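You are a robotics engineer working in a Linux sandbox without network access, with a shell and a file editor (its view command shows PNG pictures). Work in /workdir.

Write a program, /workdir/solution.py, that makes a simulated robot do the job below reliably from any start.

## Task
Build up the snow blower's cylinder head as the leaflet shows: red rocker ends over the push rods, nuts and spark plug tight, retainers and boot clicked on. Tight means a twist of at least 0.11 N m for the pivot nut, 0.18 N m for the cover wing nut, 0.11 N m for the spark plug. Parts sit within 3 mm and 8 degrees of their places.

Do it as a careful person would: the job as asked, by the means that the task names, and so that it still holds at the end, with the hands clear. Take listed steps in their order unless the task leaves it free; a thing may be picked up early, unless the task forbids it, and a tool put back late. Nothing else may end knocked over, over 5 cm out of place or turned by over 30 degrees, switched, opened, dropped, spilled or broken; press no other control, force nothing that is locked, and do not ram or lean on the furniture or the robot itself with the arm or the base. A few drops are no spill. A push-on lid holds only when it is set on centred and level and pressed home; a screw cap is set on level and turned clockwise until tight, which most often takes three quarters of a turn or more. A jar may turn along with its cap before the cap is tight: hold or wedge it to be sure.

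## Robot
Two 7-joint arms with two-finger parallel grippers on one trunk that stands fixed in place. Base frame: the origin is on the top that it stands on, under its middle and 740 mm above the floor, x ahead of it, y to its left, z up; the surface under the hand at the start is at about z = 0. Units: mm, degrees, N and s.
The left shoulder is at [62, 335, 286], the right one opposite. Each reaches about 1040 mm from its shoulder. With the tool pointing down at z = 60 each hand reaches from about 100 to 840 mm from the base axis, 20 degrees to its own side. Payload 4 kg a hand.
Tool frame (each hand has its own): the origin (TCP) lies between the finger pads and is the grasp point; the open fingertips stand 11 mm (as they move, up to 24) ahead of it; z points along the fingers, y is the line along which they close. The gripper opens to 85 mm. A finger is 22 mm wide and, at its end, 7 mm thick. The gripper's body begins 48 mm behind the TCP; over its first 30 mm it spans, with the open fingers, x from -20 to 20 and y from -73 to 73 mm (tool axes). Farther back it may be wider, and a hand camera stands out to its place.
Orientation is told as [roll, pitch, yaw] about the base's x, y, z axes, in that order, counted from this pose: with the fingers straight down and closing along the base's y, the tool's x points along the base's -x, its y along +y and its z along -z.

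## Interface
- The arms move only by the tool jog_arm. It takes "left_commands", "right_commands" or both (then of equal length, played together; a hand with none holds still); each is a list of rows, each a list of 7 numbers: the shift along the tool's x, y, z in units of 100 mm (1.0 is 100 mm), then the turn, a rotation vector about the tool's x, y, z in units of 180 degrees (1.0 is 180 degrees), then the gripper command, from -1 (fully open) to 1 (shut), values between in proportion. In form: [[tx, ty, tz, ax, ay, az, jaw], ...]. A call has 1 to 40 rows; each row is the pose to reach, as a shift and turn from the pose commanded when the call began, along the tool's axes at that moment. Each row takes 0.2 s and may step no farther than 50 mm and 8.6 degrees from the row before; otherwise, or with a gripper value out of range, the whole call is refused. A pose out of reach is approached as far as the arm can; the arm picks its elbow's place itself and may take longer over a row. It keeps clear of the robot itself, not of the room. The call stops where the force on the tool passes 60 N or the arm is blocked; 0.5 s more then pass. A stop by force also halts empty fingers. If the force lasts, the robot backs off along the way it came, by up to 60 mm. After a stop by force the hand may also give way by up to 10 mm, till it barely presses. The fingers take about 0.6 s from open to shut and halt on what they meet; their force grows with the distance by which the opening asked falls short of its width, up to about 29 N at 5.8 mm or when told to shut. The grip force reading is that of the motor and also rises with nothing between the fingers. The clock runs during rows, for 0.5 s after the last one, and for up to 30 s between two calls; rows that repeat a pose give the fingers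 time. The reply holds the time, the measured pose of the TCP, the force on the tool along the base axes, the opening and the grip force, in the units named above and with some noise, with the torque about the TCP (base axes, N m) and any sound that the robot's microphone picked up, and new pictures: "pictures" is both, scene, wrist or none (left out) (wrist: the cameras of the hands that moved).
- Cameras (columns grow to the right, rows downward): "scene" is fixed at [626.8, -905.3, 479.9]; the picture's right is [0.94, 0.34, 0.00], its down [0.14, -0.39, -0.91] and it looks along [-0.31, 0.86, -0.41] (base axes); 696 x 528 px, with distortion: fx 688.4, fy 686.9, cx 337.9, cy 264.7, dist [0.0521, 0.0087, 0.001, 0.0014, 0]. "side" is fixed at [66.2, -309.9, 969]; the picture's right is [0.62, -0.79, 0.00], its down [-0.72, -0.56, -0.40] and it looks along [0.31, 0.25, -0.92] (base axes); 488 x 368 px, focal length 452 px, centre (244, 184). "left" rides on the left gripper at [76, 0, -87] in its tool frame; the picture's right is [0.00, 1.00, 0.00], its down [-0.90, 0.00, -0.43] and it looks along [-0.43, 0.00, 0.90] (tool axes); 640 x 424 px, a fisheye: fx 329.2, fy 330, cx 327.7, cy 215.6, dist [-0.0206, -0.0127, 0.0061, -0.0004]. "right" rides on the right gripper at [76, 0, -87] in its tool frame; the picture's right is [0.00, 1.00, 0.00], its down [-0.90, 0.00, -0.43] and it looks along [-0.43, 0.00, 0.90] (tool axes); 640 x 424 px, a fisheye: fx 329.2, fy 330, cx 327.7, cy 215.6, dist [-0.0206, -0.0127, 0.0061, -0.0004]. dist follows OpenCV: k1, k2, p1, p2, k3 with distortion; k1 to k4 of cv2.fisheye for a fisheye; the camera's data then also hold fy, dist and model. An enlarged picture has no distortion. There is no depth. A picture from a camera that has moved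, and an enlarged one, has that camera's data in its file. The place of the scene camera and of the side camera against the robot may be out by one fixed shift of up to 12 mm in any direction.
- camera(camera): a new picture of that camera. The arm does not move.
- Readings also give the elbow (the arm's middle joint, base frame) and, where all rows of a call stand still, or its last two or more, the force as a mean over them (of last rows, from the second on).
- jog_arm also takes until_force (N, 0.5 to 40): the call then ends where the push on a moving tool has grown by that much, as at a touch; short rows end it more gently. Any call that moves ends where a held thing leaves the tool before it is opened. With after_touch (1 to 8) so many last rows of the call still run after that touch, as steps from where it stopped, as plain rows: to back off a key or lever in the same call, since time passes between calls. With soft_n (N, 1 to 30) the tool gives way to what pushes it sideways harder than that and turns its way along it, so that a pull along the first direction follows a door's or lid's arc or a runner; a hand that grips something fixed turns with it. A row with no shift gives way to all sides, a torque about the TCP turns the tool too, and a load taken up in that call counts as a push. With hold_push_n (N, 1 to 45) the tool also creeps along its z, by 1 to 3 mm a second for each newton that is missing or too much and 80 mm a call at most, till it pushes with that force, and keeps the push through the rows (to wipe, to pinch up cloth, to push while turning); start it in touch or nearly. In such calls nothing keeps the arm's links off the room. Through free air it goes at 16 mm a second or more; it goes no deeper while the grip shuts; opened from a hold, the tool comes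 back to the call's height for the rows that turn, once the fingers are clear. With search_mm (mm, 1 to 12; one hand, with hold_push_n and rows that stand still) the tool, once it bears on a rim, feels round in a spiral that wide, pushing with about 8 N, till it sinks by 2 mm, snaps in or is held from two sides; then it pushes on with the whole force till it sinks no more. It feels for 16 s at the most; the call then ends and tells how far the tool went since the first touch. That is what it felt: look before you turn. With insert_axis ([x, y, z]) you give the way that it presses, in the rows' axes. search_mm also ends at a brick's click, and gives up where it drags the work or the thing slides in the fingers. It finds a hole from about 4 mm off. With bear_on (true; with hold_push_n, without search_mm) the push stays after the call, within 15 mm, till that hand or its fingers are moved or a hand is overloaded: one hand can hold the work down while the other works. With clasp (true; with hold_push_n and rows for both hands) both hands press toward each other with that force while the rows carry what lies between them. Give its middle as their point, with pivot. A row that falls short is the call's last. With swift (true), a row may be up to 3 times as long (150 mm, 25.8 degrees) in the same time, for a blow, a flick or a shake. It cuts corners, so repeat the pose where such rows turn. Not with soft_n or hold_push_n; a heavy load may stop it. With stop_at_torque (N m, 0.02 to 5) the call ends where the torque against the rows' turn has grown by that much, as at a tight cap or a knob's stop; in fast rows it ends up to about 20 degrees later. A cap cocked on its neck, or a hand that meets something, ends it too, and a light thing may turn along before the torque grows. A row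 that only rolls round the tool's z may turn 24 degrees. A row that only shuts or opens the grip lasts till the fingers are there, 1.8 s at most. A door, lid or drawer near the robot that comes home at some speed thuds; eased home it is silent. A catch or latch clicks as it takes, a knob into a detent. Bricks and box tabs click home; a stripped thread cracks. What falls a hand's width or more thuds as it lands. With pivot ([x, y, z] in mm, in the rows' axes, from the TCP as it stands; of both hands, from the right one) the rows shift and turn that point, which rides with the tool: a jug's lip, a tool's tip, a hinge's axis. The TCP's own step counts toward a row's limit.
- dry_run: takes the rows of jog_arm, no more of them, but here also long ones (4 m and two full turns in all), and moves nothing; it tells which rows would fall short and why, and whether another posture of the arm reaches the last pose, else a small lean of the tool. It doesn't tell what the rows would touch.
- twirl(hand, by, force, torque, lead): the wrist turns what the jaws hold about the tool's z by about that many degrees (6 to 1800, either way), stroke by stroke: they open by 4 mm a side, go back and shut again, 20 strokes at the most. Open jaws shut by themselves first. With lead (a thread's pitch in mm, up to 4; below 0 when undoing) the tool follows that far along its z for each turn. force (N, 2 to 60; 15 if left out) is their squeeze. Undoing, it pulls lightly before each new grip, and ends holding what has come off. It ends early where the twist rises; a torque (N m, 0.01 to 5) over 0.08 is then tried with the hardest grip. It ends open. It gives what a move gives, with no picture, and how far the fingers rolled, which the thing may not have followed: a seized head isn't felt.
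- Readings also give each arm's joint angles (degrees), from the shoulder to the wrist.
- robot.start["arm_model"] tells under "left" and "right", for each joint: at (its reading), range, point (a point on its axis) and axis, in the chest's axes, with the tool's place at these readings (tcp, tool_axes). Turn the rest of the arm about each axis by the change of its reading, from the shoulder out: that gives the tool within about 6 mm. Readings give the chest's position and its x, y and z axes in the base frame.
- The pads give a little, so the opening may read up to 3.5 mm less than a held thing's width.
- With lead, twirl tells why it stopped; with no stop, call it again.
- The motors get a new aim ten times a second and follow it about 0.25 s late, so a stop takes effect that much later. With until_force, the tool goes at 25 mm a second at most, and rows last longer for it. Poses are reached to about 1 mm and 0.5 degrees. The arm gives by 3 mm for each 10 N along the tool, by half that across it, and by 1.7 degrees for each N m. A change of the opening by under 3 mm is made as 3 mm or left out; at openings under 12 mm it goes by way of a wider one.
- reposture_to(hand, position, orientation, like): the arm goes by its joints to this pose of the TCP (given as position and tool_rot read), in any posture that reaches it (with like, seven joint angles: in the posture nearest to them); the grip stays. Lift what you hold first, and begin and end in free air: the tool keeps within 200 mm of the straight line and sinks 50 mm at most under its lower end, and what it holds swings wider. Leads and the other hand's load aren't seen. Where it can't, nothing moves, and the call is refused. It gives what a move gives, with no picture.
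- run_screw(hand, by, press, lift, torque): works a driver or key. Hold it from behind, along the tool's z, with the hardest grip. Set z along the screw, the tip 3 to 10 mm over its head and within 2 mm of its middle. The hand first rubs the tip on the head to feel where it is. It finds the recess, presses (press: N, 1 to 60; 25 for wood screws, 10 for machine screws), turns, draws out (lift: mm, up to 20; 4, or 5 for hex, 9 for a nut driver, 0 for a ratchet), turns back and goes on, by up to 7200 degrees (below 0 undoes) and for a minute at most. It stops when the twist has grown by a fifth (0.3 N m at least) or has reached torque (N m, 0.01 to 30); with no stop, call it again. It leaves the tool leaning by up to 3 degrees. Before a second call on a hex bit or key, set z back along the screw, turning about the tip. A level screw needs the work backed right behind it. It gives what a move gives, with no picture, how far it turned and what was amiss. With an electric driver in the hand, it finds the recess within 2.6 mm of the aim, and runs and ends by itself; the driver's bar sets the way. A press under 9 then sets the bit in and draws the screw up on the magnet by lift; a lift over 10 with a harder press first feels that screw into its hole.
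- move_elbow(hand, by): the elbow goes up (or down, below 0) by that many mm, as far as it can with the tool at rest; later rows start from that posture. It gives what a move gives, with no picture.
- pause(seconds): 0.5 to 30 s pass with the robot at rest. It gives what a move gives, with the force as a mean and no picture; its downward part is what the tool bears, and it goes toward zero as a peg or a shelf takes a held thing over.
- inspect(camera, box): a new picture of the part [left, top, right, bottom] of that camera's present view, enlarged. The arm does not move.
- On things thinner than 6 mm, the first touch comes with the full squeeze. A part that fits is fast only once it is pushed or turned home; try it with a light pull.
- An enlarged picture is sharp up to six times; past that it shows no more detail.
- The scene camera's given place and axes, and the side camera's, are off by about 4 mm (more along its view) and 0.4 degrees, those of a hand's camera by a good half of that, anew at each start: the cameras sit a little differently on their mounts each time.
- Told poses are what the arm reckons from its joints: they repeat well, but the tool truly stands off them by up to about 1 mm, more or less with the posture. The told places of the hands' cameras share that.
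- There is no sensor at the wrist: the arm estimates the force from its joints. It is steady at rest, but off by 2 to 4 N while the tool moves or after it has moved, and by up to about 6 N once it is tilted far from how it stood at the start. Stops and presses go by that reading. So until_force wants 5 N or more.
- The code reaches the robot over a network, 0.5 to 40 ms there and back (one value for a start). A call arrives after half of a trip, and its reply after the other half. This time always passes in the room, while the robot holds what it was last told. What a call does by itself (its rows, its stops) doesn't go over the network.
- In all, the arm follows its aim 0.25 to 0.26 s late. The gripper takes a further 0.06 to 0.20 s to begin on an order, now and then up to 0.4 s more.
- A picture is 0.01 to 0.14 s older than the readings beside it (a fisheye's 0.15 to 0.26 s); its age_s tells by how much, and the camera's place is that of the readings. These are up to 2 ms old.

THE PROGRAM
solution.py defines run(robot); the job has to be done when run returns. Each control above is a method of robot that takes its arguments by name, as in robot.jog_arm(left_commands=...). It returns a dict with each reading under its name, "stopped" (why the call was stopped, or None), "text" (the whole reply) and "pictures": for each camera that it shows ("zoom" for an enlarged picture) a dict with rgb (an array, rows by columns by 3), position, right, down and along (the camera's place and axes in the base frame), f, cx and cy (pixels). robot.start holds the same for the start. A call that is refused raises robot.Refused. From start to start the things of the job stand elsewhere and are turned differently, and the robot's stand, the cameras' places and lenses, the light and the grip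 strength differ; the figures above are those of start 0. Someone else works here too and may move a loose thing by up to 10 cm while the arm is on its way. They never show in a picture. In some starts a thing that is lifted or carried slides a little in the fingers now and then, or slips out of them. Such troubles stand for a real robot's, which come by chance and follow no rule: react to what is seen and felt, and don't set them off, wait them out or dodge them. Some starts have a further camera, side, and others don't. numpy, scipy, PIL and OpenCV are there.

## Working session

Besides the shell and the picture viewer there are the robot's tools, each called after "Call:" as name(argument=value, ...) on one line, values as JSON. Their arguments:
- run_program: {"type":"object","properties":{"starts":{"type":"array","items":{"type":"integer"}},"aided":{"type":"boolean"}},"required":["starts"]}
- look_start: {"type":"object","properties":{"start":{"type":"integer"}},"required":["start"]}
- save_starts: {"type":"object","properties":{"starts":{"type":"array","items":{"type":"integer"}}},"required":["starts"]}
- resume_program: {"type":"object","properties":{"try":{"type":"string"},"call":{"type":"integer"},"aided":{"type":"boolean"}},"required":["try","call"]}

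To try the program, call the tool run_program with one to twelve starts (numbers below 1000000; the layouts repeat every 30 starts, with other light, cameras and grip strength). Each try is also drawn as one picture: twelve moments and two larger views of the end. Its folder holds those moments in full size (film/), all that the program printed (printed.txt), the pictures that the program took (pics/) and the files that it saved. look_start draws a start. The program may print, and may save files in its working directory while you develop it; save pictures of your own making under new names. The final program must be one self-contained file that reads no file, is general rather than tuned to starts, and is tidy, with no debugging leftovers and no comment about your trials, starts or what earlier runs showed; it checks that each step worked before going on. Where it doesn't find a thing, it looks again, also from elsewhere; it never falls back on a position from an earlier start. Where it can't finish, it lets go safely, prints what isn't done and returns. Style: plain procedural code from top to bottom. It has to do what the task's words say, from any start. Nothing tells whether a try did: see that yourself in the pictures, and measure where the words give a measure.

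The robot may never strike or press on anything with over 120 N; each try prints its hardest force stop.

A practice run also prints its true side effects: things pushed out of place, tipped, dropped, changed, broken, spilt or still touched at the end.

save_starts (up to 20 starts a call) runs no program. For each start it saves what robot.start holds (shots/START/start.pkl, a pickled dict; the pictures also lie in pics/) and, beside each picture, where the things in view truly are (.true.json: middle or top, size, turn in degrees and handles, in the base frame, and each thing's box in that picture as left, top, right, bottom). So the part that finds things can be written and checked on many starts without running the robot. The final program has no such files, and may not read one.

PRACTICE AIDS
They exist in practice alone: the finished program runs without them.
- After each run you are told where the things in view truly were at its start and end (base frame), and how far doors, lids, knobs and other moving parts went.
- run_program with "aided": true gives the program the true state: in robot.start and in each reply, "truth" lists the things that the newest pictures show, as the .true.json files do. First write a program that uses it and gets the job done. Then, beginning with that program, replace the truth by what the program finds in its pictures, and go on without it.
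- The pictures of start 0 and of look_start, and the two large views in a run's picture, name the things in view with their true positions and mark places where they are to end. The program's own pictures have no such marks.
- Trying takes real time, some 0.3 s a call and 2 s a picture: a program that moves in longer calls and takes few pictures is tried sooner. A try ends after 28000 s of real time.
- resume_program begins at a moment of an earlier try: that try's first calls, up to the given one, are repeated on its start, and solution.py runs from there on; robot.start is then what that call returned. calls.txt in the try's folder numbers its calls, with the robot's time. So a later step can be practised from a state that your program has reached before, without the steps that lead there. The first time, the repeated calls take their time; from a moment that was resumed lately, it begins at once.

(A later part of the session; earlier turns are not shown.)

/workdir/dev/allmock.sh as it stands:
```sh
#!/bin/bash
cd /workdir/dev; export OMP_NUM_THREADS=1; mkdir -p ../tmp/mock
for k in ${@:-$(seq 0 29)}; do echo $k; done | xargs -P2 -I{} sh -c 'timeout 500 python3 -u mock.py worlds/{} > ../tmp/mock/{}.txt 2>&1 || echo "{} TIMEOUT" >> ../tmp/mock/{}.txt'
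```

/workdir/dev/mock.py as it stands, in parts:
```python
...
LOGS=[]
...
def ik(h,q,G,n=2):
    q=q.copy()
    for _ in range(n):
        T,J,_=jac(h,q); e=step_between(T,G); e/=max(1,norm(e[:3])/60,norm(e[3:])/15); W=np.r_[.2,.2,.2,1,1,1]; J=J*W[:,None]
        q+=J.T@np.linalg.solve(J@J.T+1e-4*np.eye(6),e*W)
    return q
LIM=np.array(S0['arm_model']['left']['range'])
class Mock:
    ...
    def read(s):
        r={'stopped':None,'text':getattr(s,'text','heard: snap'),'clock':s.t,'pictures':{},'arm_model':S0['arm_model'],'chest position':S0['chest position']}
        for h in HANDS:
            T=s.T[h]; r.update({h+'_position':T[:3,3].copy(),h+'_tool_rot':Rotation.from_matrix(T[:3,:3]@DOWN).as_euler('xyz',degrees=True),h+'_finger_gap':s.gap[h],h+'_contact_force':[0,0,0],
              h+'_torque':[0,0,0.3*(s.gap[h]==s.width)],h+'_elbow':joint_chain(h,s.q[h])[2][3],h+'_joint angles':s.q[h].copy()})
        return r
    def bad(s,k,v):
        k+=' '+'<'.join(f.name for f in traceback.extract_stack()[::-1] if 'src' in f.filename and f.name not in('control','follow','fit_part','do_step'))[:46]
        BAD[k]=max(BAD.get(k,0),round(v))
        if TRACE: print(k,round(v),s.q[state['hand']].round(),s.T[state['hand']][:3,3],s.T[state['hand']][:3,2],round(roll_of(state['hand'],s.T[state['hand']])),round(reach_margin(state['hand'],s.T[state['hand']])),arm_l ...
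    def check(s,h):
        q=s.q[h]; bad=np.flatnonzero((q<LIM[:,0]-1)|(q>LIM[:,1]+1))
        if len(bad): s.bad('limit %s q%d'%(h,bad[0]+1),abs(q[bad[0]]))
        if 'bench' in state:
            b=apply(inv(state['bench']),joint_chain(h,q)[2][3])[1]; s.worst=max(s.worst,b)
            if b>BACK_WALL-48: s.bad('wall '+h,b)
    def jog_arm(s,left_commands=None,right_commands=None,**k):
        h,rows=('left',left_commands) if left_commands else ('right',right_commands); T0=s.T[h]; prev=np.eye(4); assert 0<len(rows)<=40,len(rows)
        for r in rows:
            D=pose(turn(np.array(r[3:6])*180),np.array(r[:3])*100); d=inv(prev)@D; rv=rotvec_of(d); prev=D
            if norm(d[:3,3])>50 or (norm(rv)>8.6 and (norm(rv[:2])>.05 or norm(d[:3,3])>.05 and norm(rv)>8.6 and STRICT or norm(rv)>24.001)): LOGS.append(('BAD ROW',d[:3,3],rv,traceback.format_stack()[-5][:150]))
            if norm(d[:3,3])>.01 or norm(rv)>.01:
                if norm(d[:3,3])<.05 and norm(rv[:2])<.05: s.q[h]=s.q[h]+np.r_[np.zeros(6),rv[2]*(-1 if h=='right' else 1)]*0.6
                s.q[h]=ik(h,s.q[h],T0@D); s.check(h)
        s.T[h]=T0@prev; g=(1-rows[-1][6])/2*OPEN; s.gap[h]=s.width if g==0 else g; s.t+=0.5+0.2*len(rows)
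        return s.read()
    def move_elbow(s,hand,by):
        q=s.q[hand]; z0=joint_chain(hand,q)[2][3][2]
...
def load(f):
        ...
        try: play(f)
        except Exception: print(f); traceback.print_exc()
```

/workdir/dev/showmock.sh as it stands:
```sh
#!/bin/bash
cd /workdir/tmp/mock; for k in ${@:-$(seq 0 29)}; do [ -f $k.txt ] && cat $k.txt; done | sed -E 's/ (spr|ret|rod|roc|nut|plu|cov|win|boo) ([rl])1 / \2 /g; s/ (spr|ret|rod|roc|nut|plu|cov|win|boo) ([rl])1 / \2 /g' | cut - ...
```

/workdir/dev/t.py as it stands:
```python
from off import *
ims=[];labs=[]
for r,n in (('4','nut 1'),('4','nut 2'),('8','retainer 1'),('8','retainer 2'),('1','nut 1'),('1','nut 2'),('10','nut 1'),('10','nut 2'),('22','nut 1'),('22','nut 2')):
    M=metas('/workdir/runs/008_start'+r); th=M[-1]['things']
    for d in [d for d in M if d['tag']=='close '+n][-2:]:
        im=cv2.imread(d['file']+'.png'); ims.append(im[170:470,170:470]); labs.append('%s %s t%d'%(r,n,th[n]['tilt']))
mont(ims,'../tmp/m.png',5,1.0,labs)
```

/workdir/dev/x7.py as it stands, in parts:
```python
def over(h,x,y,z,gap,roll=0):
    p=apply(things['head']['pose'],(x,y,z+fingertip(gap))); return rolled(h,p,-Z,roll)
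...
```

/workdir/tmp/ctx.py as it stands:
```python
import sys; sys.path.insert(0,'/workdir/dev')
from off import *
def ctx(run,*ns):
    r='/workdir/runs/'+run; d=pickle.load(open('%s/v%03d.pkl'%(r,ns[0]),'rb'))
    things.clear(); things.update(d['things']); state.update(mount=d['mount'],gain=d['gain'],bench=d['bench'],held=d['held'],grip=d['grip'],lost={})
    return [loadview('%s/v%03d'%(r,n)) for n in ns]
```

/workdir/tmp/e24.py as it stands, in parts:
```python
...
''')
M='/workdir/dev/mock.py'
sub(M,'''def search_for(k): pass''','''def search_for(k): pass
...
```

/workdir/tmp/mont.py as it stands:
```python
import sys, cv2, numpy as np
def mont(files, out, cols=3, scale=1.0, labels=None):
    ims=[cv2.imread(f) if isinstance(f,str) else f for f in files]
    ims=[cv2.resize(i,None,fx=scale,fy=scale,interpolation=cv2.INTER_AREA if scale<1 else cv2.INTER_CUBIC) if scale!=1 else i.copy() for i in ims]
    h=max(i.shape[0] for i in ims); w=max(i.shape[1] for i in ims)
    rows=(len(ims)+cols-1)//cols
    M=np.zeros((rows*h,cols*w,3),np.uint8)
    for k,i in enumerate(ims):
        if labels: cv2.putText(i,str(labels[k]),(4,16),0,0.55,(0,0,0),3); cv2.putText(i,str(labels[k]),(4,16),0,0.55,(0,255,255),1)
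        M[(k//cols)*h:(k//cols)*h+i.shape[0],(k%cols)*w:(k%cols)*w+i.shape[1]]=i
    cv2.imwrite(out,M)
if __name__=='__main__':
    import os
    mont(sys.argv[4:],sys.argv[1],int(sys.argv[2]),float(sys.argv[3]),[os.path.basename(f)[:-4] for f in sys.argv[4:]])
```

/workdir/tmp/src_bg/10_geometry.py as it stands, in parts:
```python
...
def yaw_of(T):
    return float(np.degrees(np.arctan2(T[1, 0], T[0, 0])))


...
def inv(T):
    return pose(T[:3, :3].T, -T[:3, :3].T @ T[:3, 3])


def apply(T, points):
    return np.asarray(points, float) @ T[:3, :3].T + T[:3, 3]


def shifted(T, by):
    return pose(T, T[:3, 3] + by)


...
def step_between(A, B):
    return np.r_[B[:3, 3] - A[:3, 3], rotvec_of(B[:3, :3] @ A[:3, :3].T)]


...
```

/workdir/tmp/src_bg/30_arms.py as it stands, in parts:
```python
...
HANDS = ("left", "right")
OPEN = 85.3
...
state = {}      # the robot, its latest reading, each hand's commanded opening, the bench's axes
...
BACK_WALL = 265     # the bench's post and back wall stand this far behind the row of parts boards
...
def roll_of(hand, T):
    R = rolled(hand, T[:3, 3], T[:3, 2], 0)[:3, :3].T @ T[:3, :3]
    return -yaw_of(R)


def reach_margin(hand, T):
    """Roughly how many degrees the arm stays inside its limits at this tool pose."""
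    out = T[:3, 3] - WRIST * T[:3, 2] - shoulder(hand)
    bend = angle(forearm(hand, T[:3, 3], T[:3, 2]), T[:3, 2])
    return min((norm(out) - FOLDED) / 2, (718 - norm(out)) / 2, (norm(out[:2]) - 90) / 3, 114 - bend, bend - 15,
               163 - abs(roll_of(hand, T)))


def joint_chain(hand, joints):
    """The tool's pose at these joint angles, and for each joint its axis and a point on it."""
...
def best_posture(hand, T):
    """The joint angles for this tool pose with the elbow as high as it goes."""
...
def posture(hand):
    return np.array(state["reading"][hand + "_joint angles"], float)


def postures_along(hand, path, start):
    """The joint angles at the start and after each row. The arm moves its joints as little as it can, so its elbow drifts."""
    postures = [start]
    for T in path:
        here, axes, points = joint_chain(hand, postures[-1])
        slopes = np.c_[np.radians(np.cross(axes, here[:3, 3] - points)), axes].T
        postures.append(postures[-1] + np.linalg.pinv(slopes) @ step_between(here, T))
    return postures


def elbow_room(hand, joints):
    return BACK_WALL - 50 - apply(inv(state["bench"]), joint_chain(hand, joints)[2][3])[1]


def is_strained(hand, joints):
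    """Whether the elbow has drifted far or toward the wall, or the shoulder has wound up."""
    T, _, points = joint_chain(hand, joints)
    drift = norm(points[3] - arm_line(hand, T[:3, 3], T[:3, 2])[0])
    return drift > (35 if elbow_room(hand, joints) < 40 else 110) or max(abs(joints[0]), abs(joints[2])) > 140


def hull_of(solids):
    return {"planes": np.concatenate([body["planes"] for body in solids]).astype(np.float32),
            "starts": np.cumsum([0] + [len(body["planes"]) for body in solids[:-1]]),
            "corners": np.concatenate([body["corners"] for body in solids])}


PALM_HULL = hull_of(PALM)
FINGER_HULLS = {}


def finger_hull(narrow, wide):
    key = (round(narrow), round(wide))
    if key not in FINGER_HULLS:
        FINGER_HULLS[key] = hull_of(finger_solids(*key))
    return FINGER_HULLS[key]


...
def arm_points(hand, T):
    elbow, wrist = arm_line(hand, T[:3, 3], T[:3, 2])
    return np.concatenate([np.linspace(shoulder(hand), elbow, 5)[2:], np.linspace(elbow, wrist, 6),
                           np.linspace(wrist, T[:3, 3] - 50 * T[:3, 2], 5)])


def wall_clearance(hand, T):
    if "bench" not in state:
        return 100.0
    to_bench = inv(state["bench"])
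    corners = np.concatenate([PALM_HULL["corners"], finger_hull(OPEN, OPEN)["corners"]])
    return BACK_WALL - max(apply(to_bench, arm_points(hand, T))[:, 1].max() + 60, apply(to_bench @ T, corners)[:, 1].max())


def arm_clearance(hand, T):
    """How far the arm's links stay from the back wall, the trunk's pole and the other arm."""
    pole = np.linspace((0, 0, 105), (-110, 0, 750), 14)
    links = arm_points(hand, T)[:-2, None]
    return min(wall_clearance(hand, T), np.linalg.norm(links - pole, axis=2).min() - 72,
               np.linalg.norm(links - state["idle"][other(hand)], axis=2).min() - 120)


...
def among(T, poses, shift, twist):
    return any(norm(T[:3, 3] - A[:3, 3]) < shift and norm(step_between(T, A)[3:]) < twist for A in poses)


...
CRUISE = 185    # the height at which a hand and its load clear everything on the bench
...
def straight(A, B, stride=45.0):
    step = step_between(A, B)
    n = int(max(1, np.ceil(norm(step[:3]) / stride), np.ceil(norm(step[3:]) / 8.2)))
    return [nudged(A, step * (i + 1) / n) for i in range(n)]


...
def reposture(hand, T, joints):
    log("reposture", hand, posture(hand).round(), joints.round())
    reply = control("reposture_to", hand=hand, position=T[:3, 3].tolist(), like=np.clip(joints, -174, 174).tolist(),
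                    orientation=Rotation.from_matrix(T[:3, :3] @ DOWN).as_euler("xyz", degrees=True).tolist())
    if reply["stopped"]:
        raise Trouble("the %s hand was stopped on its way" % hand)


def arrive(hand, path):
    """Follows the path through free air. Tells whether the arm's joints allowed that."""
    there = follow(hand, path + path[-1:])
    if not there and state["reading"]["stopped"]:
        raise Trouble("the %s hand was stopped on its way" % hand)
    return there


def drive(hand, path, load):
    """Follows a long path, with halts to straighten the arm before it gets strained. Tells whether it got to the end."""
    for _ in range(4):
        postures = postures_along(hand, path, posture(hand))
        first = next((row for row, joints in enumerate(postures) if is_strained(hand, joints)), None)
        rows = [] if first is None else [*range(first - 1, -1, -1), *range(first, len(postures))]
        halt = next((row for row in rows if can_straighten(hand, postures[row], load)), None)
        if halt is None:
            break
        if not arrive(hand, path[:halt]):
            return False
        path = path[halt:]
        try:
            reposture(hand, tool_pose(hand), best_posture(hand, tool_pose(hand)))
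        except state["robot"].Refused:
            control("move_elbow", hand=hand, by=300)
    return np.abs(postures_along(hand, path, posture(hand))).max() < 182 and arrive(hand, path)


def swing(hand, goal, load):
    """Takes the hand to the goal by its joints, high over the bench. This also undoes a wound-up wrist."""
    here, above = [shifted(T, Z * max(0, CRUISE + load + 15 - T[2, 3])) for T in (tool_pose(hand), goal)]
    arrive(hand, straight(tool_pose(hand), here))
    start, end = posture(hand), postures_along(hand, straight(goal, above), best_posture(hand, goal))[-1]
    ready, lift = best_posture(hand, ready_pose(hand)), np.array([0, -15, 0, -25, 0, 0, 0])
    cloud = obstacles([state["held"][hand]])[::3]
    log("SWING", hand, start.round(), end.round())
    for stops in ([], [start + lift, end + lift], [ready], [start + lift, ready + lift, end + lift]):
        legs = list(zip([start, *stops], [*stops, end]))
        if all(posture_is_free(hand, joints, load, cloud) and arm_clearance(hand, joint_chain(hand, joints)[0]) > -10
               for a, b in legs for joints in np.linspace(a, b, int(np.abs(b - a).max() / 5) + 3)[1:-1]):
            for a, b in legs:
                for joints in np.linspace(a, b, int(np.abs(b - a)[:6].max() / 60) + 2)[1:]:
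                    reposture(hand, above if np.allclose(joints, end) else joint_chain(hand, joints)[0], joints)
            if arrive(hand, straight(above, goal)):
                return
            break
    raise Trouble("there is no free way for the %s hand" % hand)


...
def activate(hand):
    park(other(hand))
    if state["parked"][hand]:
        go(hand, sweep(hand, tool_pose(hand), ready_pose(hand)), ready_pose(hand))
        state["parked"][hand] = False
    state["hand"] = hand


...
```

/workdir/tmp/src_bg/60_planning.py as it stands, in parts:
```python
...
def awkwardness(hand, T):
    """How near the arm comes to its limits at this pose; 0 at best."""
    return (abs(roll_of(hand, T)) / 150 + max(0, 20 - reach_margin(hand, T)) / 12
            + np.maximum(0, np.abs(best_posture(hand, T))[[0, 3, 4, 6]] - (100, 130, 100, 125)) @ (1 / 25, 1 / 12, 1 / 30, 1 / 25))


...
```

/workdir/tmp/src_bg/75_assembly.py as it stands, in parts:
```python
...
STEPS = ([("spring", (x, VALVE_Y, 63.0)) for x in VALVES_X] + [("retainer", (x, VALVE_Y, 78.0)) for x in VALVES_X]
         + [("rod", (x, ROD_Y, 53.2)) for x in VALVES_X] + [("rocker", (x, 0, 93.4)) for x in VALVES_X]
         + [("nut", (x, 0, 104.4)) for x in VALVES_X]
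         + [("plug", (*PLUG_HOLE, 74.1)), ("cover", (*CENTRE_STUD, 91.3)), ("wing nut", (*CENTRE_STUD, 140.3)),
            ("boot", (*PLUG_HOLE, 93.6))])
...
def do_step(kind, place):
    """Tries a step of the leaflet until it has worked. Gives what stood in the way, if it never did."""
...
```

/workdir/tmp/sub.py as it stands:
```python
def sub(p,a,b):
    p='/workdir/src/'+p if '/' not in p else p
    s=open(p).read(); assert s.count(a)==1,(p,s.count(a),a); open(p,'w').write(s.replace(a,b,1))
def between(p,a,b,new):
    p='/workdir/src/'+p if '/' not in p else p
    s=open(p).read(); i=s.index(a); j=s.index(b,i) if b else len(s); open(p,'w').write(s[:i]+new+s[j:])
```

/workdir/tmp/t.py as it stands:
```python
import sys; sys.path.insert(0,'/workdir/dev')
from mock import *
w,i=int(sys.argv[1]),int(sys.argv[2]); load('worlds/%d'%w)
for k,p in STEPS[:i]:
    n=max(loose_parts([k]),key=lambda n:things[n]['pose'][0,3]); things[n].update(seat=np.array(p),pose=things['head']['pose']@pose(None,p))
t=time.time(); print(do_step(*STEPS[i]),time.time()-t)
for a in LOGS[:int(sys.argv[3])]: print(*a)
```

```bash
cd /workdir/dev; export OMP_NUM_THREADS=1; pkill -f allmock; pkill -f mock.py; cat > ../tmp/tw.py <<'EOF'
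import sys; sys.path.insert(0,'/workdir/dev')
from mock import *
import mock
w=int(sys.argv[1]); load('worlds/%d'%w)
print(state['bench'][:3,3], yaw_of(state['bench']))
def show(t): print(t,{h:(mock.R.q[h].round(),round(apply(inv(state['bench']),joint_chain(h,mock.R.q[h])[2][3])[1])) for h in HANDS},BAD); BAD.clear()
show('start')
for h in ('left','right','left','right'):
    activate(h); show(h)
EOF
python3 ../tmp/tw.py 6; grep -E "^#.* left " ../runs/024_start96/log.txt | sed -E "s/ F \[.*\] T \[[^]]*\]//" | cut -c1-190 | head -24;  TRACE=1 python3 ../tmp/t.py 6 0 40 | cut -c1-250 | head -50
```

```text
[ 201.24 -128.33    0.  ] -44.9091603040016
start {'left': (array([ 64.,  -8., -12.,  60.,  -9.,  38.,   6.]), 249), 'right': (array([  6.,  -5.,  -0., 107.,  -0.,  78.,   0.]), -274)} {'wall left arrive<drive<go<travel<park<activate': 228, 'wall left arrive<drive<go<park<activate': 267}
left {'left': (array([ 65.,   4., -17.,  99.,   1.,  77.,  -1.]), 221), 'right': (array([ -9., -10.,  24.,  61.,  19.,  39., -11.]), -287)} {'wall left arrive<drive<go<activate': 266}
right {'left': (array([ 62.,  -8., -13.,  60., -10.,  38.,   6.]), 248), 'right': (array([ -8.,   3.,  18., 100.,  -1.,  77.,   1.]), -233)} {'wall left arrive<drive<go<park<activate': 265}
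left {'left': (array([ 64.,   4., -18.,  99.,   1.,  77.,  -1.]), 222), 'right': (array([ -7., -10.,  25.,  61.,  20.,  39., -12.]), -290)} {'wall left arrive<drive<go<activate': 264}
right {'left': (array([ 61.,  -8., -14.,  60., -11.,  38.,   6.]), 246), 'right': (array([ -6.,   3.,  20., 100.,  -1.,  77.,   2.]), -233)} {'wall left arrive<drive<go<park<activate': 262}
#9 jog_arm left {'left_commands': 3} t 19.1 p [311.1, -72.8, 330.4] r [0.1, -0.1, 0.0] g 85.1 0.2 q [58, 23, 0, 74, 0, 84, 122] 
#10 jog_arm left {'left_commands': 8} t 21.3 p [294.8, -322.3, 234.5] r [-0.2, -11.7, -39.8] g 85.1 0.1 q [71, 51, -7, 42, 12, 78, 144] 
#12 jog_arm left {'left_commands': 18} t 25.5 p [335.9, -316.1, 237.7] r [-0.3, 14.2, 79.8] g 85.1 0.1 q [66, 51, 10, 42, -17, 77, 42] 
#14 jog_arm left {'left_commands': 8} t 27.7 p [312.3, -320.6, 236.7] r [0.1, 14.0, 120.0] g 85.1 0.0 q [78, 48, 21, 49, -15, 71, -2] 
#16 jog_arm left {'left_commands': 21} t 32.5 p [337.3, -305.6, 233.8] r [0.2, -11.9, -100.1] g 85.1 0.1 q [76, 53, 40, 43, -40, 83, -130] 
#18 jog_arm left {'left_commands': 25} t 39.5 p [112.0, 3.3, 327.0] r [0.1, 0.0, 99.1] g 85.1 0.0 q [93, 3, 13, 100, -1, 77, 1] 
#19 jog_arm left {'left_commands': 16} t 43.2 p [138.3, -164.8, 895.9] r [135.9, 90.0, -125.2] g 85.1 0.0 q [96, -8, 11, 60, 7, 38, -4] 
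#149 jog_arm left {'left_commands': 16} t 309.7 p [111.3, 5.2, 326.6] r [0.2, 0.0, 99.0] g 85.1 0.2 q [92, 3, 12, 100, -1, 77, 1] 
#150 jog_arm left {'left_commands': 11} t 312.4 p [214.3, -230.1, 81.4] r [0.0, -0.3, 33.1] g 33.6 0.1 q [76, 49, 3, 74, -2, 57, 74] 
#152 jog_arm left {'left_commands': 3} t 313.7 p [213.7, -232.5, 50.5] r [0.0, 0.1, 33.1] g 33.6 0.0 q [76, 52, 2, 75, -2, 54, 74] 
#153 jog_arm left {'left_commands': 4, 'until_force': 9} t 315.0 p [214.9, -230.2, 36.7] r [0.1, 0.1, 33.1] g 33.6 0.0 q [75, 53, 2, 76, -2, 52, 74] 
#154 jog_arm left {'left_commands': 1} t 315.9 p [214.9, -230.2, 36.5] r [0.1, 0.1, 33.1] g 21.8 28.8 q [75, 53, 2, 76, -2, 52, 74] 
#155 jog_arm left {'left_commands': 3, 'until_force': 16} t 317.0 p [213.7, -231.2, 49.7] r [0.1, 0.1, 33.2] g 21.8 28.7 q [76, 52, 4, 75, -4, 53, 75] 
#156 jog_arm left {'left_commands': 4} t 318.3 p [213.9, -230.7, 83.5] r [-0.2, -0.4, 33.1] g 21.8 28.9 q [77, 49, 4, 74, -3, 57, 74] 
#157 jog_arm left {'left_commands': 25} t 324.1 p [310.7, -311.3, 136.2] r [0.0, 0.0, 171.4] g 21.8 28.5 q [76, 64, 29, 33, -26, 86, -52] 
#158 jog_arm left {'left_commands': 1} t 325.2 p [310.8, -311.3, 136.2] r [0.0, 0.0, 171.4] g 44.5 0.0 q [76, 64, 29, 33, -26, 86, -52] 
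#159 jog_arm left {'left_commands': 4} t 326.6 p [311.2, -310.7, 195.9] r [0.0, 0.0, 171.5] g 44.5 0.1 q [73, 63, 29, 23, -26, 96, -54] 
#160 jog_arm left {'left_commands': 7} t 328.6 p [303.4, -327.2, 237.3] r [0.0, 13.7, 140.0] g 44.5 0.0 q [82, 51, 28, 43, -16, 76, -24] 
#161 jog_arm left {'left_commands': 1} t 329.7 p [303.9, -326.9, 237.5] r [0.3, 14.1, 140.1] g 85.1 0.1 q [82, 51, 28, 44, -16, 75, -24] 
#163 jog_arm left {'left_commands': 4} t 331.2 p [271.3, -299.6, 222.9] r [-0.1, 27.9, 139.8] g 85.1 0.1 q [100, 41, 38, 76, -12, 46, -27] 
#165 jog_arm left {'left_commands': 21} t 336.1 p [338.2, -304.4, 233.2] r [-0.1, -11.8, -99.8] g 85.1 0.0 q [78, 55, 47, 43, -46, 86, -128] 
#167 jog_arm left {'left_commands': 14} t 340.6 p [124.3, -207.1, 75.3] r [0.1, 0.1, -162.0] g 27.5 0.0 q [104, 49, 37, 85, -33, 57, -76] 
#169 jog_arm left {'left_commands': 3} t 341.7 p [124.0, -207.8, 41.4] r [0.1, 0.1, -162.0] g 27.5 0.0 q [103, 52, 36, 86, -35, 53, -74] 
#170 jog_arm left {'left_commands': 3, 'until_force': 9} t 342.9 p [123.1, -208.6, 29.8] r [0.1, -0.4, -162.1] g 27.5 0.0 q [103, 53, 35, 87, -36, 52, -73] 
wall left arrive<drive<go<travel<park<activate 228 [  6.  -5.  -0. 107.  -0.  78.   0.] [ 330. -300.  330.] [ 0.  0. -1.] 0 36 [  24.38 -333.96  705.47] [  25.01 -339.2   705.06]
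wall left arrive<drive<go<travel<park<activate 228 [  6.  -5.  -0. 107.  -0.  78.   0.] [ 330. -300.  330.] [ 0.  0. -1.] 0 36 [  24.38 -333.96  705.47] [  25.01 -339.2   705.06]
wall left arrive<drive<go<travel<park<activate 227 [  6.  -5.  -0. 107.  -0.  78.   0.] [ 330. -300.  330.] [ 0.  0. -1.] 0 36 [  24.38 -333.96  705.47] [  25.01 -339.2   705.06]
wall left arrive<drive<go<travel<park<activate 225 [  6.  -5.  -0. 107.  -0.  78.   0.] [ 330. -300.  330.] [ 0.  0. -1.] 0 36 [  24.38 -333.96  705.47] [  25.01 -339.2   705.06]
wall left arrive<drive<go<travel<park<activate 221 [  6.  -5.  -0. 107.  -0.  78.   0.] [ 330. -300.  330.] [ 0.  0. -1.] 0 36 [  24.38 -333.96  705.47] [  25.01 -339.2   705.06]
wall left arrive<drive<go<park<activate 227 [  6.  -5.  -0. 107.  -0.  78.   0.] [ 330. -300.  330.] [ 0.  0. -1.] 0 36 [  24.38 -333.96  705.47] [  25.01 -339.2   705.06]
wall left arrive<drive<go<park<activate 233 [  6.  -5.  -0. 107.  -0.  78.   0.] [ 330. -300.  330.] [ 0.  0. -1.] 0 36 [  24.38 -333.96  705.47] [  25.01 -339.2   705.06]
wall left arrive<drive<go<park<activate 238 [  6.  -5.  -0. 107.  -0.  78.   0.] [ 330. -300.  330.] [ 0.  0. -1.] 0 36 [  24.38 -333.96  705.47] [  25.01 -339.2   705.06]
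wall left arrive<drive<go<park<activate 243 [  6.  -5.  -0. 107.  -0.  78.   0.] [ 330. -300.  330.] [ 0.  0. -1.] 0 36 [  24.38 -333.96  705.47] [  25.01 -339.2   705.06]
wall left arrive<drive<go<park<activate 248 [  6.  -5.  -0. 107.  -0.  78.   0.] [ 330. -300.  330.] [ 0.  0. -1.] 0 36 [  24.38 -333.96  705.47] [  25.01 -339.2   705.06]
wall left arrive<drive<go<park<activate 253 [  6.  -5.  -0. 107.  -0.  78.   0.] [ 330. -300.  330.] [ 0.  0. -1.] 0 36 [  24.38 -333.96  705.47] [  25.01 -339.2   705.06]
wall left arrive<drive<go<park<activate 257 [  6.  -5.  -0. 107.  -0.  78.   0.] [ 330. -300.  330.] [ 0.  0. -1.] 0 36 [  24.38 -333.96  705.47] [  25.01 -339.2   705.06]
wall left arrive<drive<go<park<activate 261 [  6.  -5.  -0. 107.  -0.  78.   0.] [ 330. -300.  330.] [ 0.  0. -1.] 0 36 [  24.38 -333.96  705.47] [  25.01 -339.2   705.06]
wall left arrive<drive<go<park<activate 265 [  6.  -5.  -0. 107.  -0.  78.   0.] [ 330. -300.  330.] [ 0.  0. -1.] 0 36 [  24.38 -333.96  705.47] [  25.01 -339.2   705.06]
wall left arrive<drive<go<park<activate 267 [  6.  -5.  -0. 107.  -0.  78.   0.] [ 330. -300.  330.] [ 0.  0. -1.] 0 36 [  24.38 -333.96  705.47] [  25.01 -339.2   705.06]
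wall left arrive<drive<go<park<activate 267 [  6.  -5.  -0. 107.  -0.  78.   0.] [ 330. -300.  330.] [ 0.  0. -1.] 0 36 [  24.38 -333.96  705.47] [  25.01 -339.2   705.06]
wall left arrive<drive<go<park<activate 265 [  6.  -5.  -0. 107.  -0.  78.   0.] [ 330. -300.  330.] [ 0.  0. -1.] 0 36 [  24.38 -333.96  705.47] [  25.01 -339.2   705.06]
wall left arrive<drive<go<park<activate 262 [  6.  -5.  -0. 107.  -0.  78.   0.] [ 330. -300.  330.] [ 0.  0. -1.] 0 36 [  24.38 -333.96  705.47] [  25.01 -339.2   705.06]
wall left arrive<drive<go<park<activate 256 [  6.  -5.  -0. 107.  -0.  78.   0.] [ 330. -300.  330.] [ 0.  0. -1.] 0 36 [  24.38 -333.96  705.47] [  25.01 -339.2   705.06]
wall left arrive<drive<go<park<activate 249 [  6.  -5.  -0. 107.  -0.  78.   0.] [ 330. -300.  330.] [ 0.  0. -1.] 0 36 [  24.38 -333.96  705.47] [  25.01 -339.2   705.06]
wall left arrive<drive<go<activate<examine<next_move 256 [ -9. -10.  24.  61.  19.  39. -11.] [ 414.11 -682.99  896.  ] [ 0.71 -0.71 -0.  ] 0 23 [  19.05 -289.18  703.01] [  -8.36 -324.82  701.02]
wall left arrive<drive<go<activate<examine<next_move 261 [ -9. -10.  24.  61.  19.  39. -11.] [ 414.11 -682.99  896.  ] [ 0.71 -0.71 -0.  ] 0 23 [  19.05 -289.18  703.01] [  -8.36 -324.82  701.02]
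wall left arrive<drive<go<activate<examine<next_move 265 [ -9. -10.  24.  61.  19.  39. -11.] [ 414.11 -682.99  896.  ] [ 0.71 -0.71 -0.  ] 0 23 [  19.05 -289.18  703.01] [  -8.36 -324.82  701.02]
wall left arrive<drive<go<activate<examine<next_move 266 [ -9. -10.  24.  61.  19.  39. -11.] [ 414.11 -682.99  896.  ] [ 0.71 -0.71 -0.  ] 0 23 [  19.05 -289.18  703.01] [  -8.36 -324.82  701.02]
wall left arrive<drive<go<activate<examine<next_move 266 [ -9. -10.  24.  61.  19.  39. -11.] [ 414.11 -682.99  896.  ] [ 0.71 -0.71 -0.  ] 0 23 [  19.05 -289.18  703.01] [  -8.36 -324.82  701.02]
wall left arrive<drive<go<activate<examine<next_move 264 [ -9. -10.  24.  61.  19.  39. -11.] [ 414.11 -682.99  896.  ] [ 0.71 -0.71 -0.  ] 0 23 [  19.05 -289.18  703.01] [  -8.36 -324.82  701.02]
wall left arrive<drive<go<activate<examine<next_move 261 [ -9. -10.  24.  61.  19.  39. -11.] [ 414.11 -682.99  896.  ] [ 0.71 -0.71 -0.  ] 0 23 [  19.05 -289.18  703.01] [  -8.36 -324.82  701.02]
wall left arrive<drive<go<activate<examine<next_move 256 [ -9. -10.  24.  61.  19.  39. -11.] [ 414.11 -682.99  896.  ] [ 0.71 -0.71 -0.  ] 0 23 [  19.05 -289.18  703.01] [  -8.36 -324.82  701.02]
wall left arrive<drive<go<activate<examine<next_move 252 [ -9. -10.  24.  61.  19.  39. -11.] [ 414.11 -682.99  896.  ] [ 0.71 -0.71 -0.  ] 0 23 [  19.05 -289.18  703.01] [  -8.36 -324.82  701.02]
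wall left arrive<drive<go<activate<examine<next_move 247 [ -9. -10.  24.  61.  19.  39. -11.] [ 414.11 -682.99  896.  ] [ 0.71 -0.71 -0.  ] 0 23 [  19.05 -289.18  703.01] [  -8.36 -324.82  701.02]
wall left arrive<drive<go<activate<examine<next_move 242 [ -9. -10.  24.  61.  19.  39. -11.] [ 414.11 -682.99  896.  ] [ 0.71 -0.71 -0.  ] 0 23 [  19.05 -289.18  703.01] [  -8.36 -324.82  701.02]
wall left arrive<drive<go<activate<examine<next_move 238 [ -9. -10.  24.  61.  19.  39. -11.] [ 414.11 -682.99  896.  ] [ 0.71 -0.71 -0.  ] 0 23 [  19.05 -289.18  703.01] [  -8.36 -324.82  701.02]
wall left arrive<drive<go<activate<examine<next_move 233 [ -9. -10.  24.  61.  19.  39. -11.] [ 414.11 -682.99  896.  ] [ 0.71 -0.71 -0.  ] 0 23 [  19.05 -289.18  703.01] [  -8.36 -324.82  701.02]
wall left arrive<drive<go<activate<examine<next_move 227 [ -9. -10.  24.  61.  19.  39. -11.] [ 414.11 -682.99  896.  ] [ 0.71 -0.71 -0.  ] 0 23 [  19.05 -289.18  703.01] [  -8.36 -324.82  701.02]
wall left arrive<drive<go<activate<examine<next_move 221 [ -9. -10.  24.  61.  19.  39. -11.] [ 414.11 -682.99  896.  ] [ 0.71 -0.71 -0.  ] 0 23 [  19.05 -289.18  703.01] [  -8.36 -324.82  701.02]
wall left arrive<drive<go<park<activate<pick_up 226 [77.  1. -3. 95.  0. 80.  0.] [111.62   4.06 326.  ] [-0.  0. -1.] 0 37 [ 63.69 306.71 706.34] [ 66.75 324.32 706.56]
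wall left arrive<drive<go<park<activate<pick_up 234 [77. -1. -3. 91. -0. 81.  0.] [111.62   4.06 326.  ] [-0.  0. -1.] 0 37 [ 63.69 306.71 706.34] [ 63.32 339.49 706.53]
wall left arrive<drive<go<park<activate<pick_up 242 [77. -3. -3. 87. -0. 82.  1.] [111.62   4.06 326.  ] [-0.  0. -1.] 0 37 [ 63.69 306.71 706.34] [ 60.02 353.96 705.97]
wall left arrive<drive<go<park<activate<pick_up 250 [77. -5. -3. 83. -1. 82.  1.] [111.62   4.06 326.  ] [-0.  0. -1.] 0 37 [ 63.69 306.71 706.34] [ 56.71 368.3  704.89]
wall left arrive<drive<go<park<activate<pick_up 258 [77. -7. -3. 81. -1. 80.  1.] [111.62   4.06 326.  ] [-0.  0. -1.] 0 37 [ 63.69 306.71 706.34] [ 53.31 382.82 703.26]
wall left arrive<drive<go<park<activate<pick_up 265 [77. -9. -3. 79. -1. 77.  1.] [111.62   4.06 326.  ] [-0.  0. -1.] 0 37 [ 63.69 306.71 706.34] [ 49.87 397.39 701.09]
wall left arrive<drive<go<park<activate<pick_up 273 [ 77. -11.  -2.  78.  -2.  73.   1.] [111.62   4.06 326.  ] [-0.  0. -1.] 0 37 [ 63.69 306.71 706.34] [ 46.57 411.34 698.49]
wall left arrive<drive<go<park<activate<pick_up 280 [ 77. -13.  -2.  77.  -2.  67.   2.] [111.62   4.06 326.  ] [-0.  0. -1.] 0 37 [ 63.69 306.71 706.34] [ 43.74 423.46 695.81]
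wall left arrive<drive<go<park<activate<pick_up 285 [ 77. -14.  -2.  77.  -2.  61.   2.] [111.62   4.06 326.  ] [-0.  0. -1.] 0 37 [ 63.69 306.71 706.34] [ 41.73 432.41 693.58]
wall left arrive<drive<go<park<activate<pick_up 287 [ 77. -15.  -2.  76.  -3.  56.   2.] [111.62   4.06 326.  ] [-0.  0. -1.] 0 37 [ 63.69 306.71 706.34] [ 40.78 437.06 692.34]
wall left arrive<drive<go<park<activate<pick_up 287 [ 77. -15.  -2.  75.  -3.  50.   2.] [111.62   4.06 326.  ] [-0.  0. -1.] 0 37 [ 63.69 306.71 706.34] [ 40.99 436.81 692.42]
wall left arrive<drive<go<park<activate<pick_up 284 [ 77. -14.  -2.  73.  -3.  45.   2.] [111.62   4.06 326.  ] [-0.  0. -1.] 0 37 [ 63.69 306.71 706.34] [ 42.32 431.52 693.83]
wall left arrive<drive<go<park<activate<pick_up 279 [ 77. -13.  -2.  70.  -3.  42.   2.] [111.62   4.06 326.  ] [-0.  0. -1.] 0 37 [ 63.69 306.71 706.34] [ 44.67 421.37 696.32]
wall left arrive<drive<go<park<activate<pick_up 271 [ 77. -11.  -2.  66.  -3.  39.   2.] [111.62   4.06 326.  ] [-0.  0. -1.] 0 37 [ 63.69 306.71 706.34] [ 48.02 406.55 699.45]
wall left arrive<drive<go<park<activate<pick_up 260 [77. -8. -2. 60. -2. 38.  2.] [111.62   4.06 326.  ] [-0.  0. -1.] 0 37 [ 63.69 306.71 706.34] [ 52.41 387.04 702.69]
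```

```bash
cd /workdir/tmp; ls ../shots/6/pics; python3 -c "
from mont import mont
import glob
mont([glob.glob('../shots/%d/pics/*scene.png'%k)[0] for k in (6,22,0,17)],'m.png',2,1.0,[6,22,0,17])"
```

```text
000_left.json
000_left.png
000_left.true.json
000_right.json
000_right.png
000_right.true.json
000_scene.json
000_scene.png
000_scene.true.json
000_side.json
000_side.png
000_side.true.json
```

View /workdir/tmp/m.png

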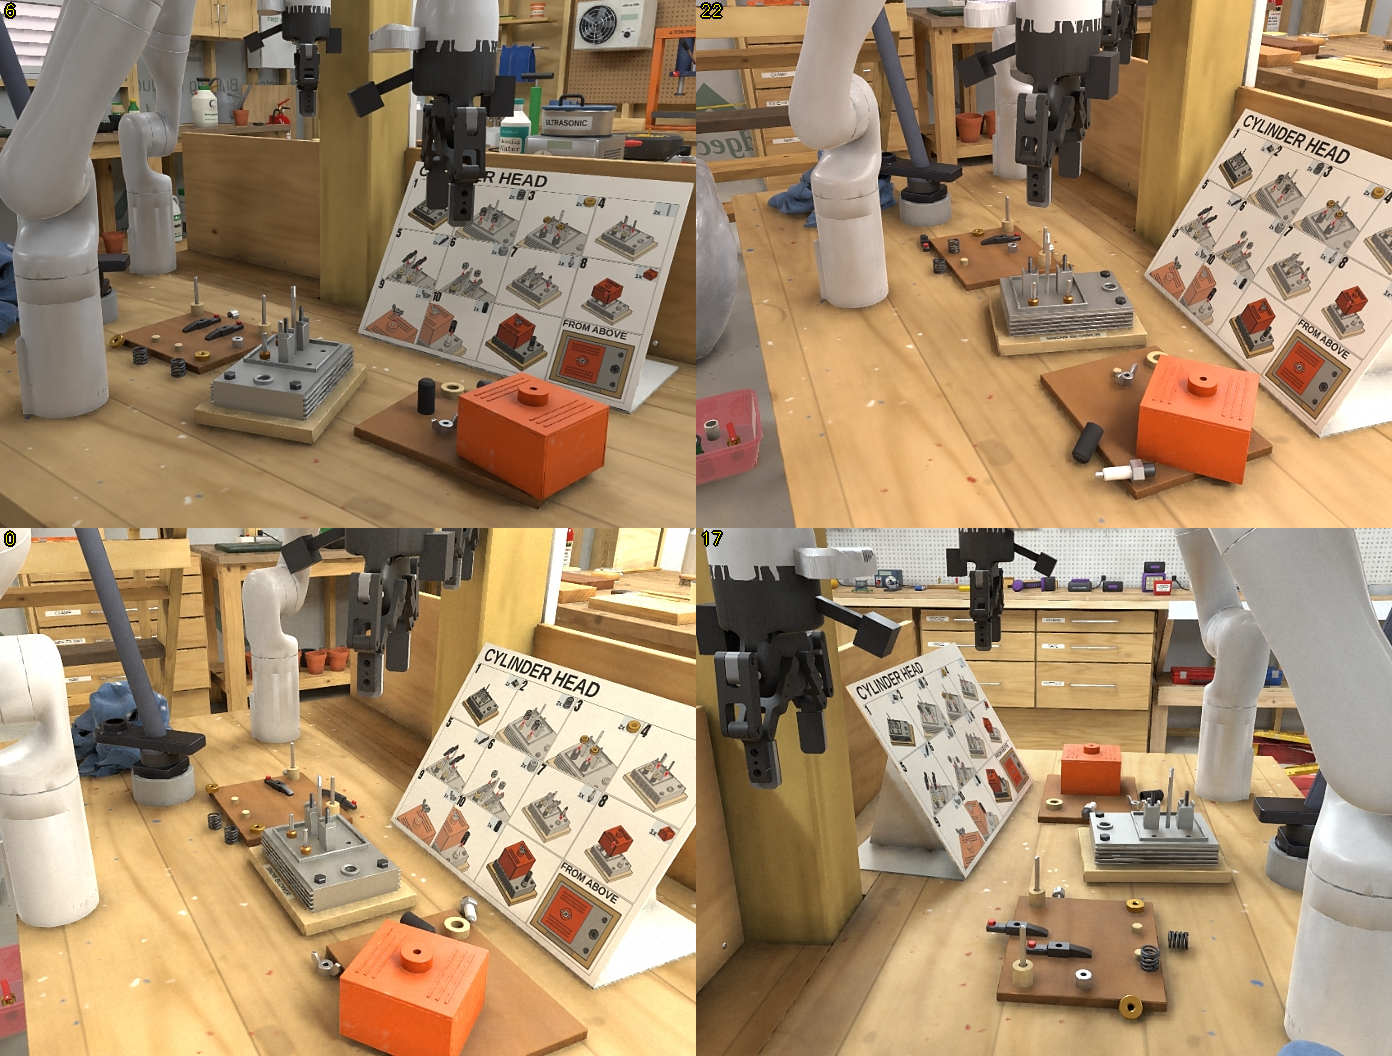

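```bash
cd /workdir/tmp; python3 - <<'EOF'
from ctx import *
import json
def bp(k,pts,z=0):
    c=json.load(open('../shots/%d/pics/000_scene.json'%k)); S=pickle.load(open('../dev/worlds/%d'%k,'rb'))[0]
    K=np.array([[c['f'],0,c['cx']],[0,c['fy'],c['cy']],[0,0,1]])
    u=cv2.undistortPoints(np.float32(pts)[:,None],K,np.array(c['dist']))[:,0]
    d=np.c_[u,np.ones(len(u))]@np.array([c['right'],c['down'],c['along']]); p=np.array(c['position'])
    if z is None:
        B=inv(S['bench']); p=apply(B,p); d=d@B[:3,:3].T; return p+d*((400-p[1])/d[:,1])[:,None]
    return apply(inv(S['bench']),p+d*((z-p[2])/d[:,2])[:,None]).round()
print(bp(17,[(140,415),(166,362),(49,412),(2,452)]))
print(bp(6,[(322,301),(186,254),(320,285)]),bp(6,[(186,136),(318,145)],None))
print(bp(0,[(408,235),(385,205)]),bp(22,[(1140-696,252),(1097-696,225)]))
EOF
grep -n "BACK_WALL\|elbow_room\|wall_clearance" ../src/*.py | cut -c1-170
```

```text
[[ -26.  286.    0.]
 [  97.  298.    0.]
 [ -28.  391.    0.]
 [-103.  402.    0.]]
[[  23.  261.    0.]
 [-455.  332.    0.]
 [ -49.  337.    0.]] [[-518.21  400.    260.89]
 [-107.32  400.    262.85]]
[[ -75.  279.    0.]
 [-242.  322.   -0.]] [[115. 211.   0.]
 [-22. 203.   0.]]
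../src/30_arms.py:51:BACK_WALL = 265     # the bench's post and back wall stand this far behind the row of parts boards
../src/30_arms.py:134:def elbow_room(hand, joints):
../src/30_arms.py:135:    return BACK_WALL - 50 - apply(inv(state["bench"]), joint_chain(hand, joints)[2][3])[1]
../src/30_arms.py:142:    return drift > (35 if elbow_room(hand, joints) < 40 else 110) or max(abs(joints[0]), abs(joints[2])) > 140
../src/30_arms.py:198:def wall_clearance(hand, T):
../src/30_arms.py:203:    return BACK_WALL - max(apply(to_bench, arm_points(hand, T))[:, 1].max() + 60, apply(to_bench @ T, corners)[:, 1].max())
../src/30_arms.py:210:    return min(wall_clearance(hand, T), np.linalg.norm(links - pole, axis=2).min() - 72,
../src/30_arms.py:332:    return (room_round(T, max(state["opening"][hand], finger_gap(hand)), load, cloud) > 14 and wall_clearance(hand, T) > -5
../src/30_arms.py:333:            and elbow_room(hand, joints) > min(0, elbow_room(hand, posture(hand))))
../src/30_arms.py:425:    return max(poses, key=lambda T: min(wall_clearance(hand, T), finger_clearance(T, OPEN, OPEN, cloud), 25))
../src/60_planning.py:104:    return elbow_room(hand, joints) > 65 and (joints[5] < 28 or abs(joints[6]) < 160)
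```

```bash
cd /workdir/tmp; export OMP_NUM_THREADS=1; cat > p5.py <<'EOF'
from sub import *
F='30_arms.py'
sub(F,'''BACK_WALL = 265     # the bench's post and back wall stand this far behind the row of parts boards
''','''BACK_WALL = 265     # the bench's post stands this far behind the small parts board
JOINT_LIMITS = np.array([174, 125, 174, 145, 174, 116, 174])
''')
between(F,'def postures_along','def is_strained','''def postures_along(hand, path, start):
    """The joint angles at the start and after each row. The arm moves its joints as little as it can, so its elbow drifts."""
    postures = [np.clip(start, -JOINT_LIMITS, JOINT_LIMITS)]
    for T in path:
        here, axes, points = joint_chain(hand, postures[-1])
        slopes = np.c_[np.radians(np.cross(axes, here[:3, 3] - points)), axes].T
        joints = postures[-1] + np.linalg.pinv(slopes, 0.002) @ step_between(here, T)
        beyond = joints - np.clip(joints, -JOINT_LIMITS, JOINT_LIMITS)
        if beyond.any():
            joints += np.linalg.pinv(slopes * (beyond == 0), 0.01) @ slopes @ beyond
        postures.append(np.clip(joints, -JOINT_LIMITS, JOINT_LIMITS))
    return postures


def can_follow(hand, path):
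    return all(among(joint_chain(hand, joints)[0], [T], 25, 10)
               for joints, T in zip(postures_along(hand, path, posture(hand))[1:], path))


def wall_room(points):
    """How far the points stay in front of the post, and of the back board that shows to its left."""
    x, y, _ = apply(inv(state["bench"]), points).T
    return (BACK_WALL + np.clip(-200 - x, 0, 130) - y).min()


def elbow_room(hand, joints):
    return wall_room(joint_chain(hand, joints)[2][3]) - 50


''')
between(F,'''    to_bench = inv(state["bench"])
    corners =''','def arm_clearance','''    corners = np.concatenate([PALM_HULL["corners"], finger_hull(OPEN, OPEN)["corners"]])
    return min(wall_room(arm_points(hand, T)) - 60, wall_room(apply(T, corners)))


''')
sub(F,'''    return np.abs(postures_along(hand, path, posture(hand))).max() < 182 and arrive(hand, path)''','''    return can_follow(hand, path) and arrive(hand, path)''')
sub(F,'''postures_along(hand, straight(goal, above), best_posture(hand, goal))[-1]
''','''postures_along(hand, [goal] * 3 + straight(goal, above) + [above], best_posture(hand, goal))[-1]
''')
sub(F,'like=np.clip(joints, -174, 174).tolist()','like=joints.tolist()')
sub(F,'''    for stops in ([], [start + lift, end + lift], [ready], [start + lift, ready + lift, end + lift]):
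''','''    ways = ([], [start + lift, end + lift], [ready], [start + lift, ready + lift, end + lift])
    for stops in ways if among(joint_chain(hand, end)[0], [above], 15, 6) else ():
''')
M='/workdir/dev/mock.py'
sub(M,'''        q+=J.T@np.linalg.solve(J@J.T+1e-4*np.eye(6),e*W)
''','''        d=J.T@np.linalg.solve(J@J.T+1e-4*np.eye(6),e*W); over=q+d-np.clip(q+d,LIM[:,0],LIM[:,1])
        if over.any(): F=J*(over==0); d=d-over+F.T@np.linalg.solve(F@F.T+1e-3*np.eye(6),J@over)
        q=np.clip(q+d,LIM[:,0],LIM[:,1])
''')
sub(M,'''        s.T[h]=T0@prev; g=''','''        s.T[h]=T0@prev; A=joint_chain(h,ik(h,s.q[h],s.T[h],3))[0]; short=not among(A,[s.T[h]],10,4)
        if short: s.T[h]=A; s.bad('REACH',999); LOGS.append(('REACH',s.q[h].round()))
        g=''')
sub(M,'''s.t+=0.5+0.2*len(rows)
        return s.read()''','''s.t+=0.5+0.2*len(rows)
        r=s.read(); r['text']+='\\nout of reach'*short; return r''')
sub(M,'''b=apply(inv(state['bench']),joint_chain(h,q)[2][3])[1];''','''b=BACK_WALL-wall_room(joint_chain(h,q)[2][3]);''')
sub(M,"except Exception: print(f); traceback.print_exc()","except Exception: print(f,traceback.format_exc()[-400:])")
EOF
python3 p5.py; cd ../dev; rm ../tmp/mock/*; time ./allmock.sh 7 13 15 6 26 5; ./showmock.sh
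```

```text
5  r spr r2>l1 l l l l l l nut l1[84] nut l1[80] plu r2>r1[296] r win r1[296] boo r3>r2>r1 t 901 pics 156 unw 9 elbow 177 {}
6  spr l2>r1(16s) l ret l2>r1>r3>r2>r1(15s)~ l rod r1(30s) r r r nut r1[84] nut r2>r1[80] plu r3>r2>r1[296] r win r1[296] r t 1057 pics 178 unw 15 elbow 226 {'wall left arrive<drive<go<trav': 226}
7  r spr r2>r1 r r r r r r nut r1[80] nut r1[80] plu r3>r2>r1[296] r win r1[296] boo r3>r2>r1 t 923 pics 160 unw 11 elbow 32 {}
13  spr r2>r1 r ret r2>l1 ret NONE>NONE(56s) !!, 'there is no way to grasp the retainer') r r r r nut r1[84] nut r3>r2>r1[80] plu r3>r2>r1[296] r win r1[296] boo r2>r1 t 1161 pics 166 unw 21 elbow 128 {}
15  r l l ret l2>l1>r3>r2>r1~ r r r roc r2>r1 nut r1[80] nut r3>l3>r2>r1[80]S !!, 'there is no free way for the right hand') plu r2>r1[296] r win r1[296] boo r3>r2>r1S t 1191 pics 188 unw 23 elbow 175 {}
26  r r ret r2>l1>l3>r2>r1~ ret r2>r1 r r r r nut r1[84] nut r2>r1[80] plu r3>r2>r1[296] r win r1[296] boo r3>r2>r1 t 1114 pics 186 unw 10 elbow 155 {}
real	3m20.698s
user	6m22.396s
sys	0m2.936s
```

```bash
cd /workdir/tmp; export OMP_NUM_THREADS=1; cat > t2.py <<'EOF'
import sys; sys.path.insert(0,'/workdir/dev')
import mock
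from mock import *
w,i=int(sys.argv[1]),int(sys.argv[2]); load('worlds/%d'%w)
_sw=mock.swing
def swing(hand,goal,load):
    above=shifted(goal,Z*max(0,CRUISE+load+15-goal[2,3])); ps=postures_along(hand,[goal]*3+straight(goal,above)+[above],best_posture(hand,goal))
    LOGS.append(('goal',goal[:3,3],goal[:3,2],best_posture(hand,goal).round(),ps[3].round(),ps[-1].round(),step_between(joint_chain(hand,ps[-1])[0],above),round(roll_of(hand,goal)),round(reach_margin(hand,goal)),round(awkwardness(hand,goal),1),traceback.extract_stack()[-4].name))
    _sw(hand,goal,load)
mock.swing=swing
for j in range(i+1):
    LOGS.clear(); do_step(*STEPS[j])
for a in LOGS:
    if a[0] in ('goal','SWING','TROUBLE','REACH','PLAN'): print(*[str(x)[:130] for x in a])
EOF
cd ../dev; python3 ../tmp/t2.py 15 9
```

```text
PLAN nut 2 ('right', 3, array([  0.  ,  -1.  ,  -0.  ,   0.  ,   0.79,   0.  ,  -0.61,  17.14,   0.61,   0.  ,   0.79, -15.77]), np.float64(1
goal [100.29 -70.88  66.73] [-0.64  0.47 -0.6 ] [  25.   49.    0.  141.  -69.   49. -169.] [  25.   49.    0.  141.  -68.   49. -169.] [  29.   26.   17.  145.  -58.   71. -174.] [  0.37   0.69   1.67 -11.5    0.8    2.98] 155 8 4.7 pick_up
SWING right [ 53.   6.   7. 133. -39.  55. 122.] [  29.   26.   17.  145.  -58.   71. -174.]
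TROUBLE there is no free way for the right hand
PLAN nut 2 ('left', 3, array([ 0.  ,  1.  ,  0.  ,  0.  , -0.5 ,  0.  , -0.87, 20.57, -0.87,  0.  ,  0.5 , -7.26]), np.float64(1.3), 1.7)
PLAN nut 2 ('right', 2, array([ 0.  ,  1.  , -0.  ,  0.  ,  0.26, -0.  , -0.97, 22.16, -0.97,  0.  , -0.26,  5.94]), 3.3, 1.1)
PLAN nut 2 ('right', 1, array([ 0.87,  0.5 ,  0.  ,  0.  ,  0.5 , -0.87,  0.  ,  0.  ,  0.  ,  0.  , -1.  , 19.44]), 1.4, 4.0)
```

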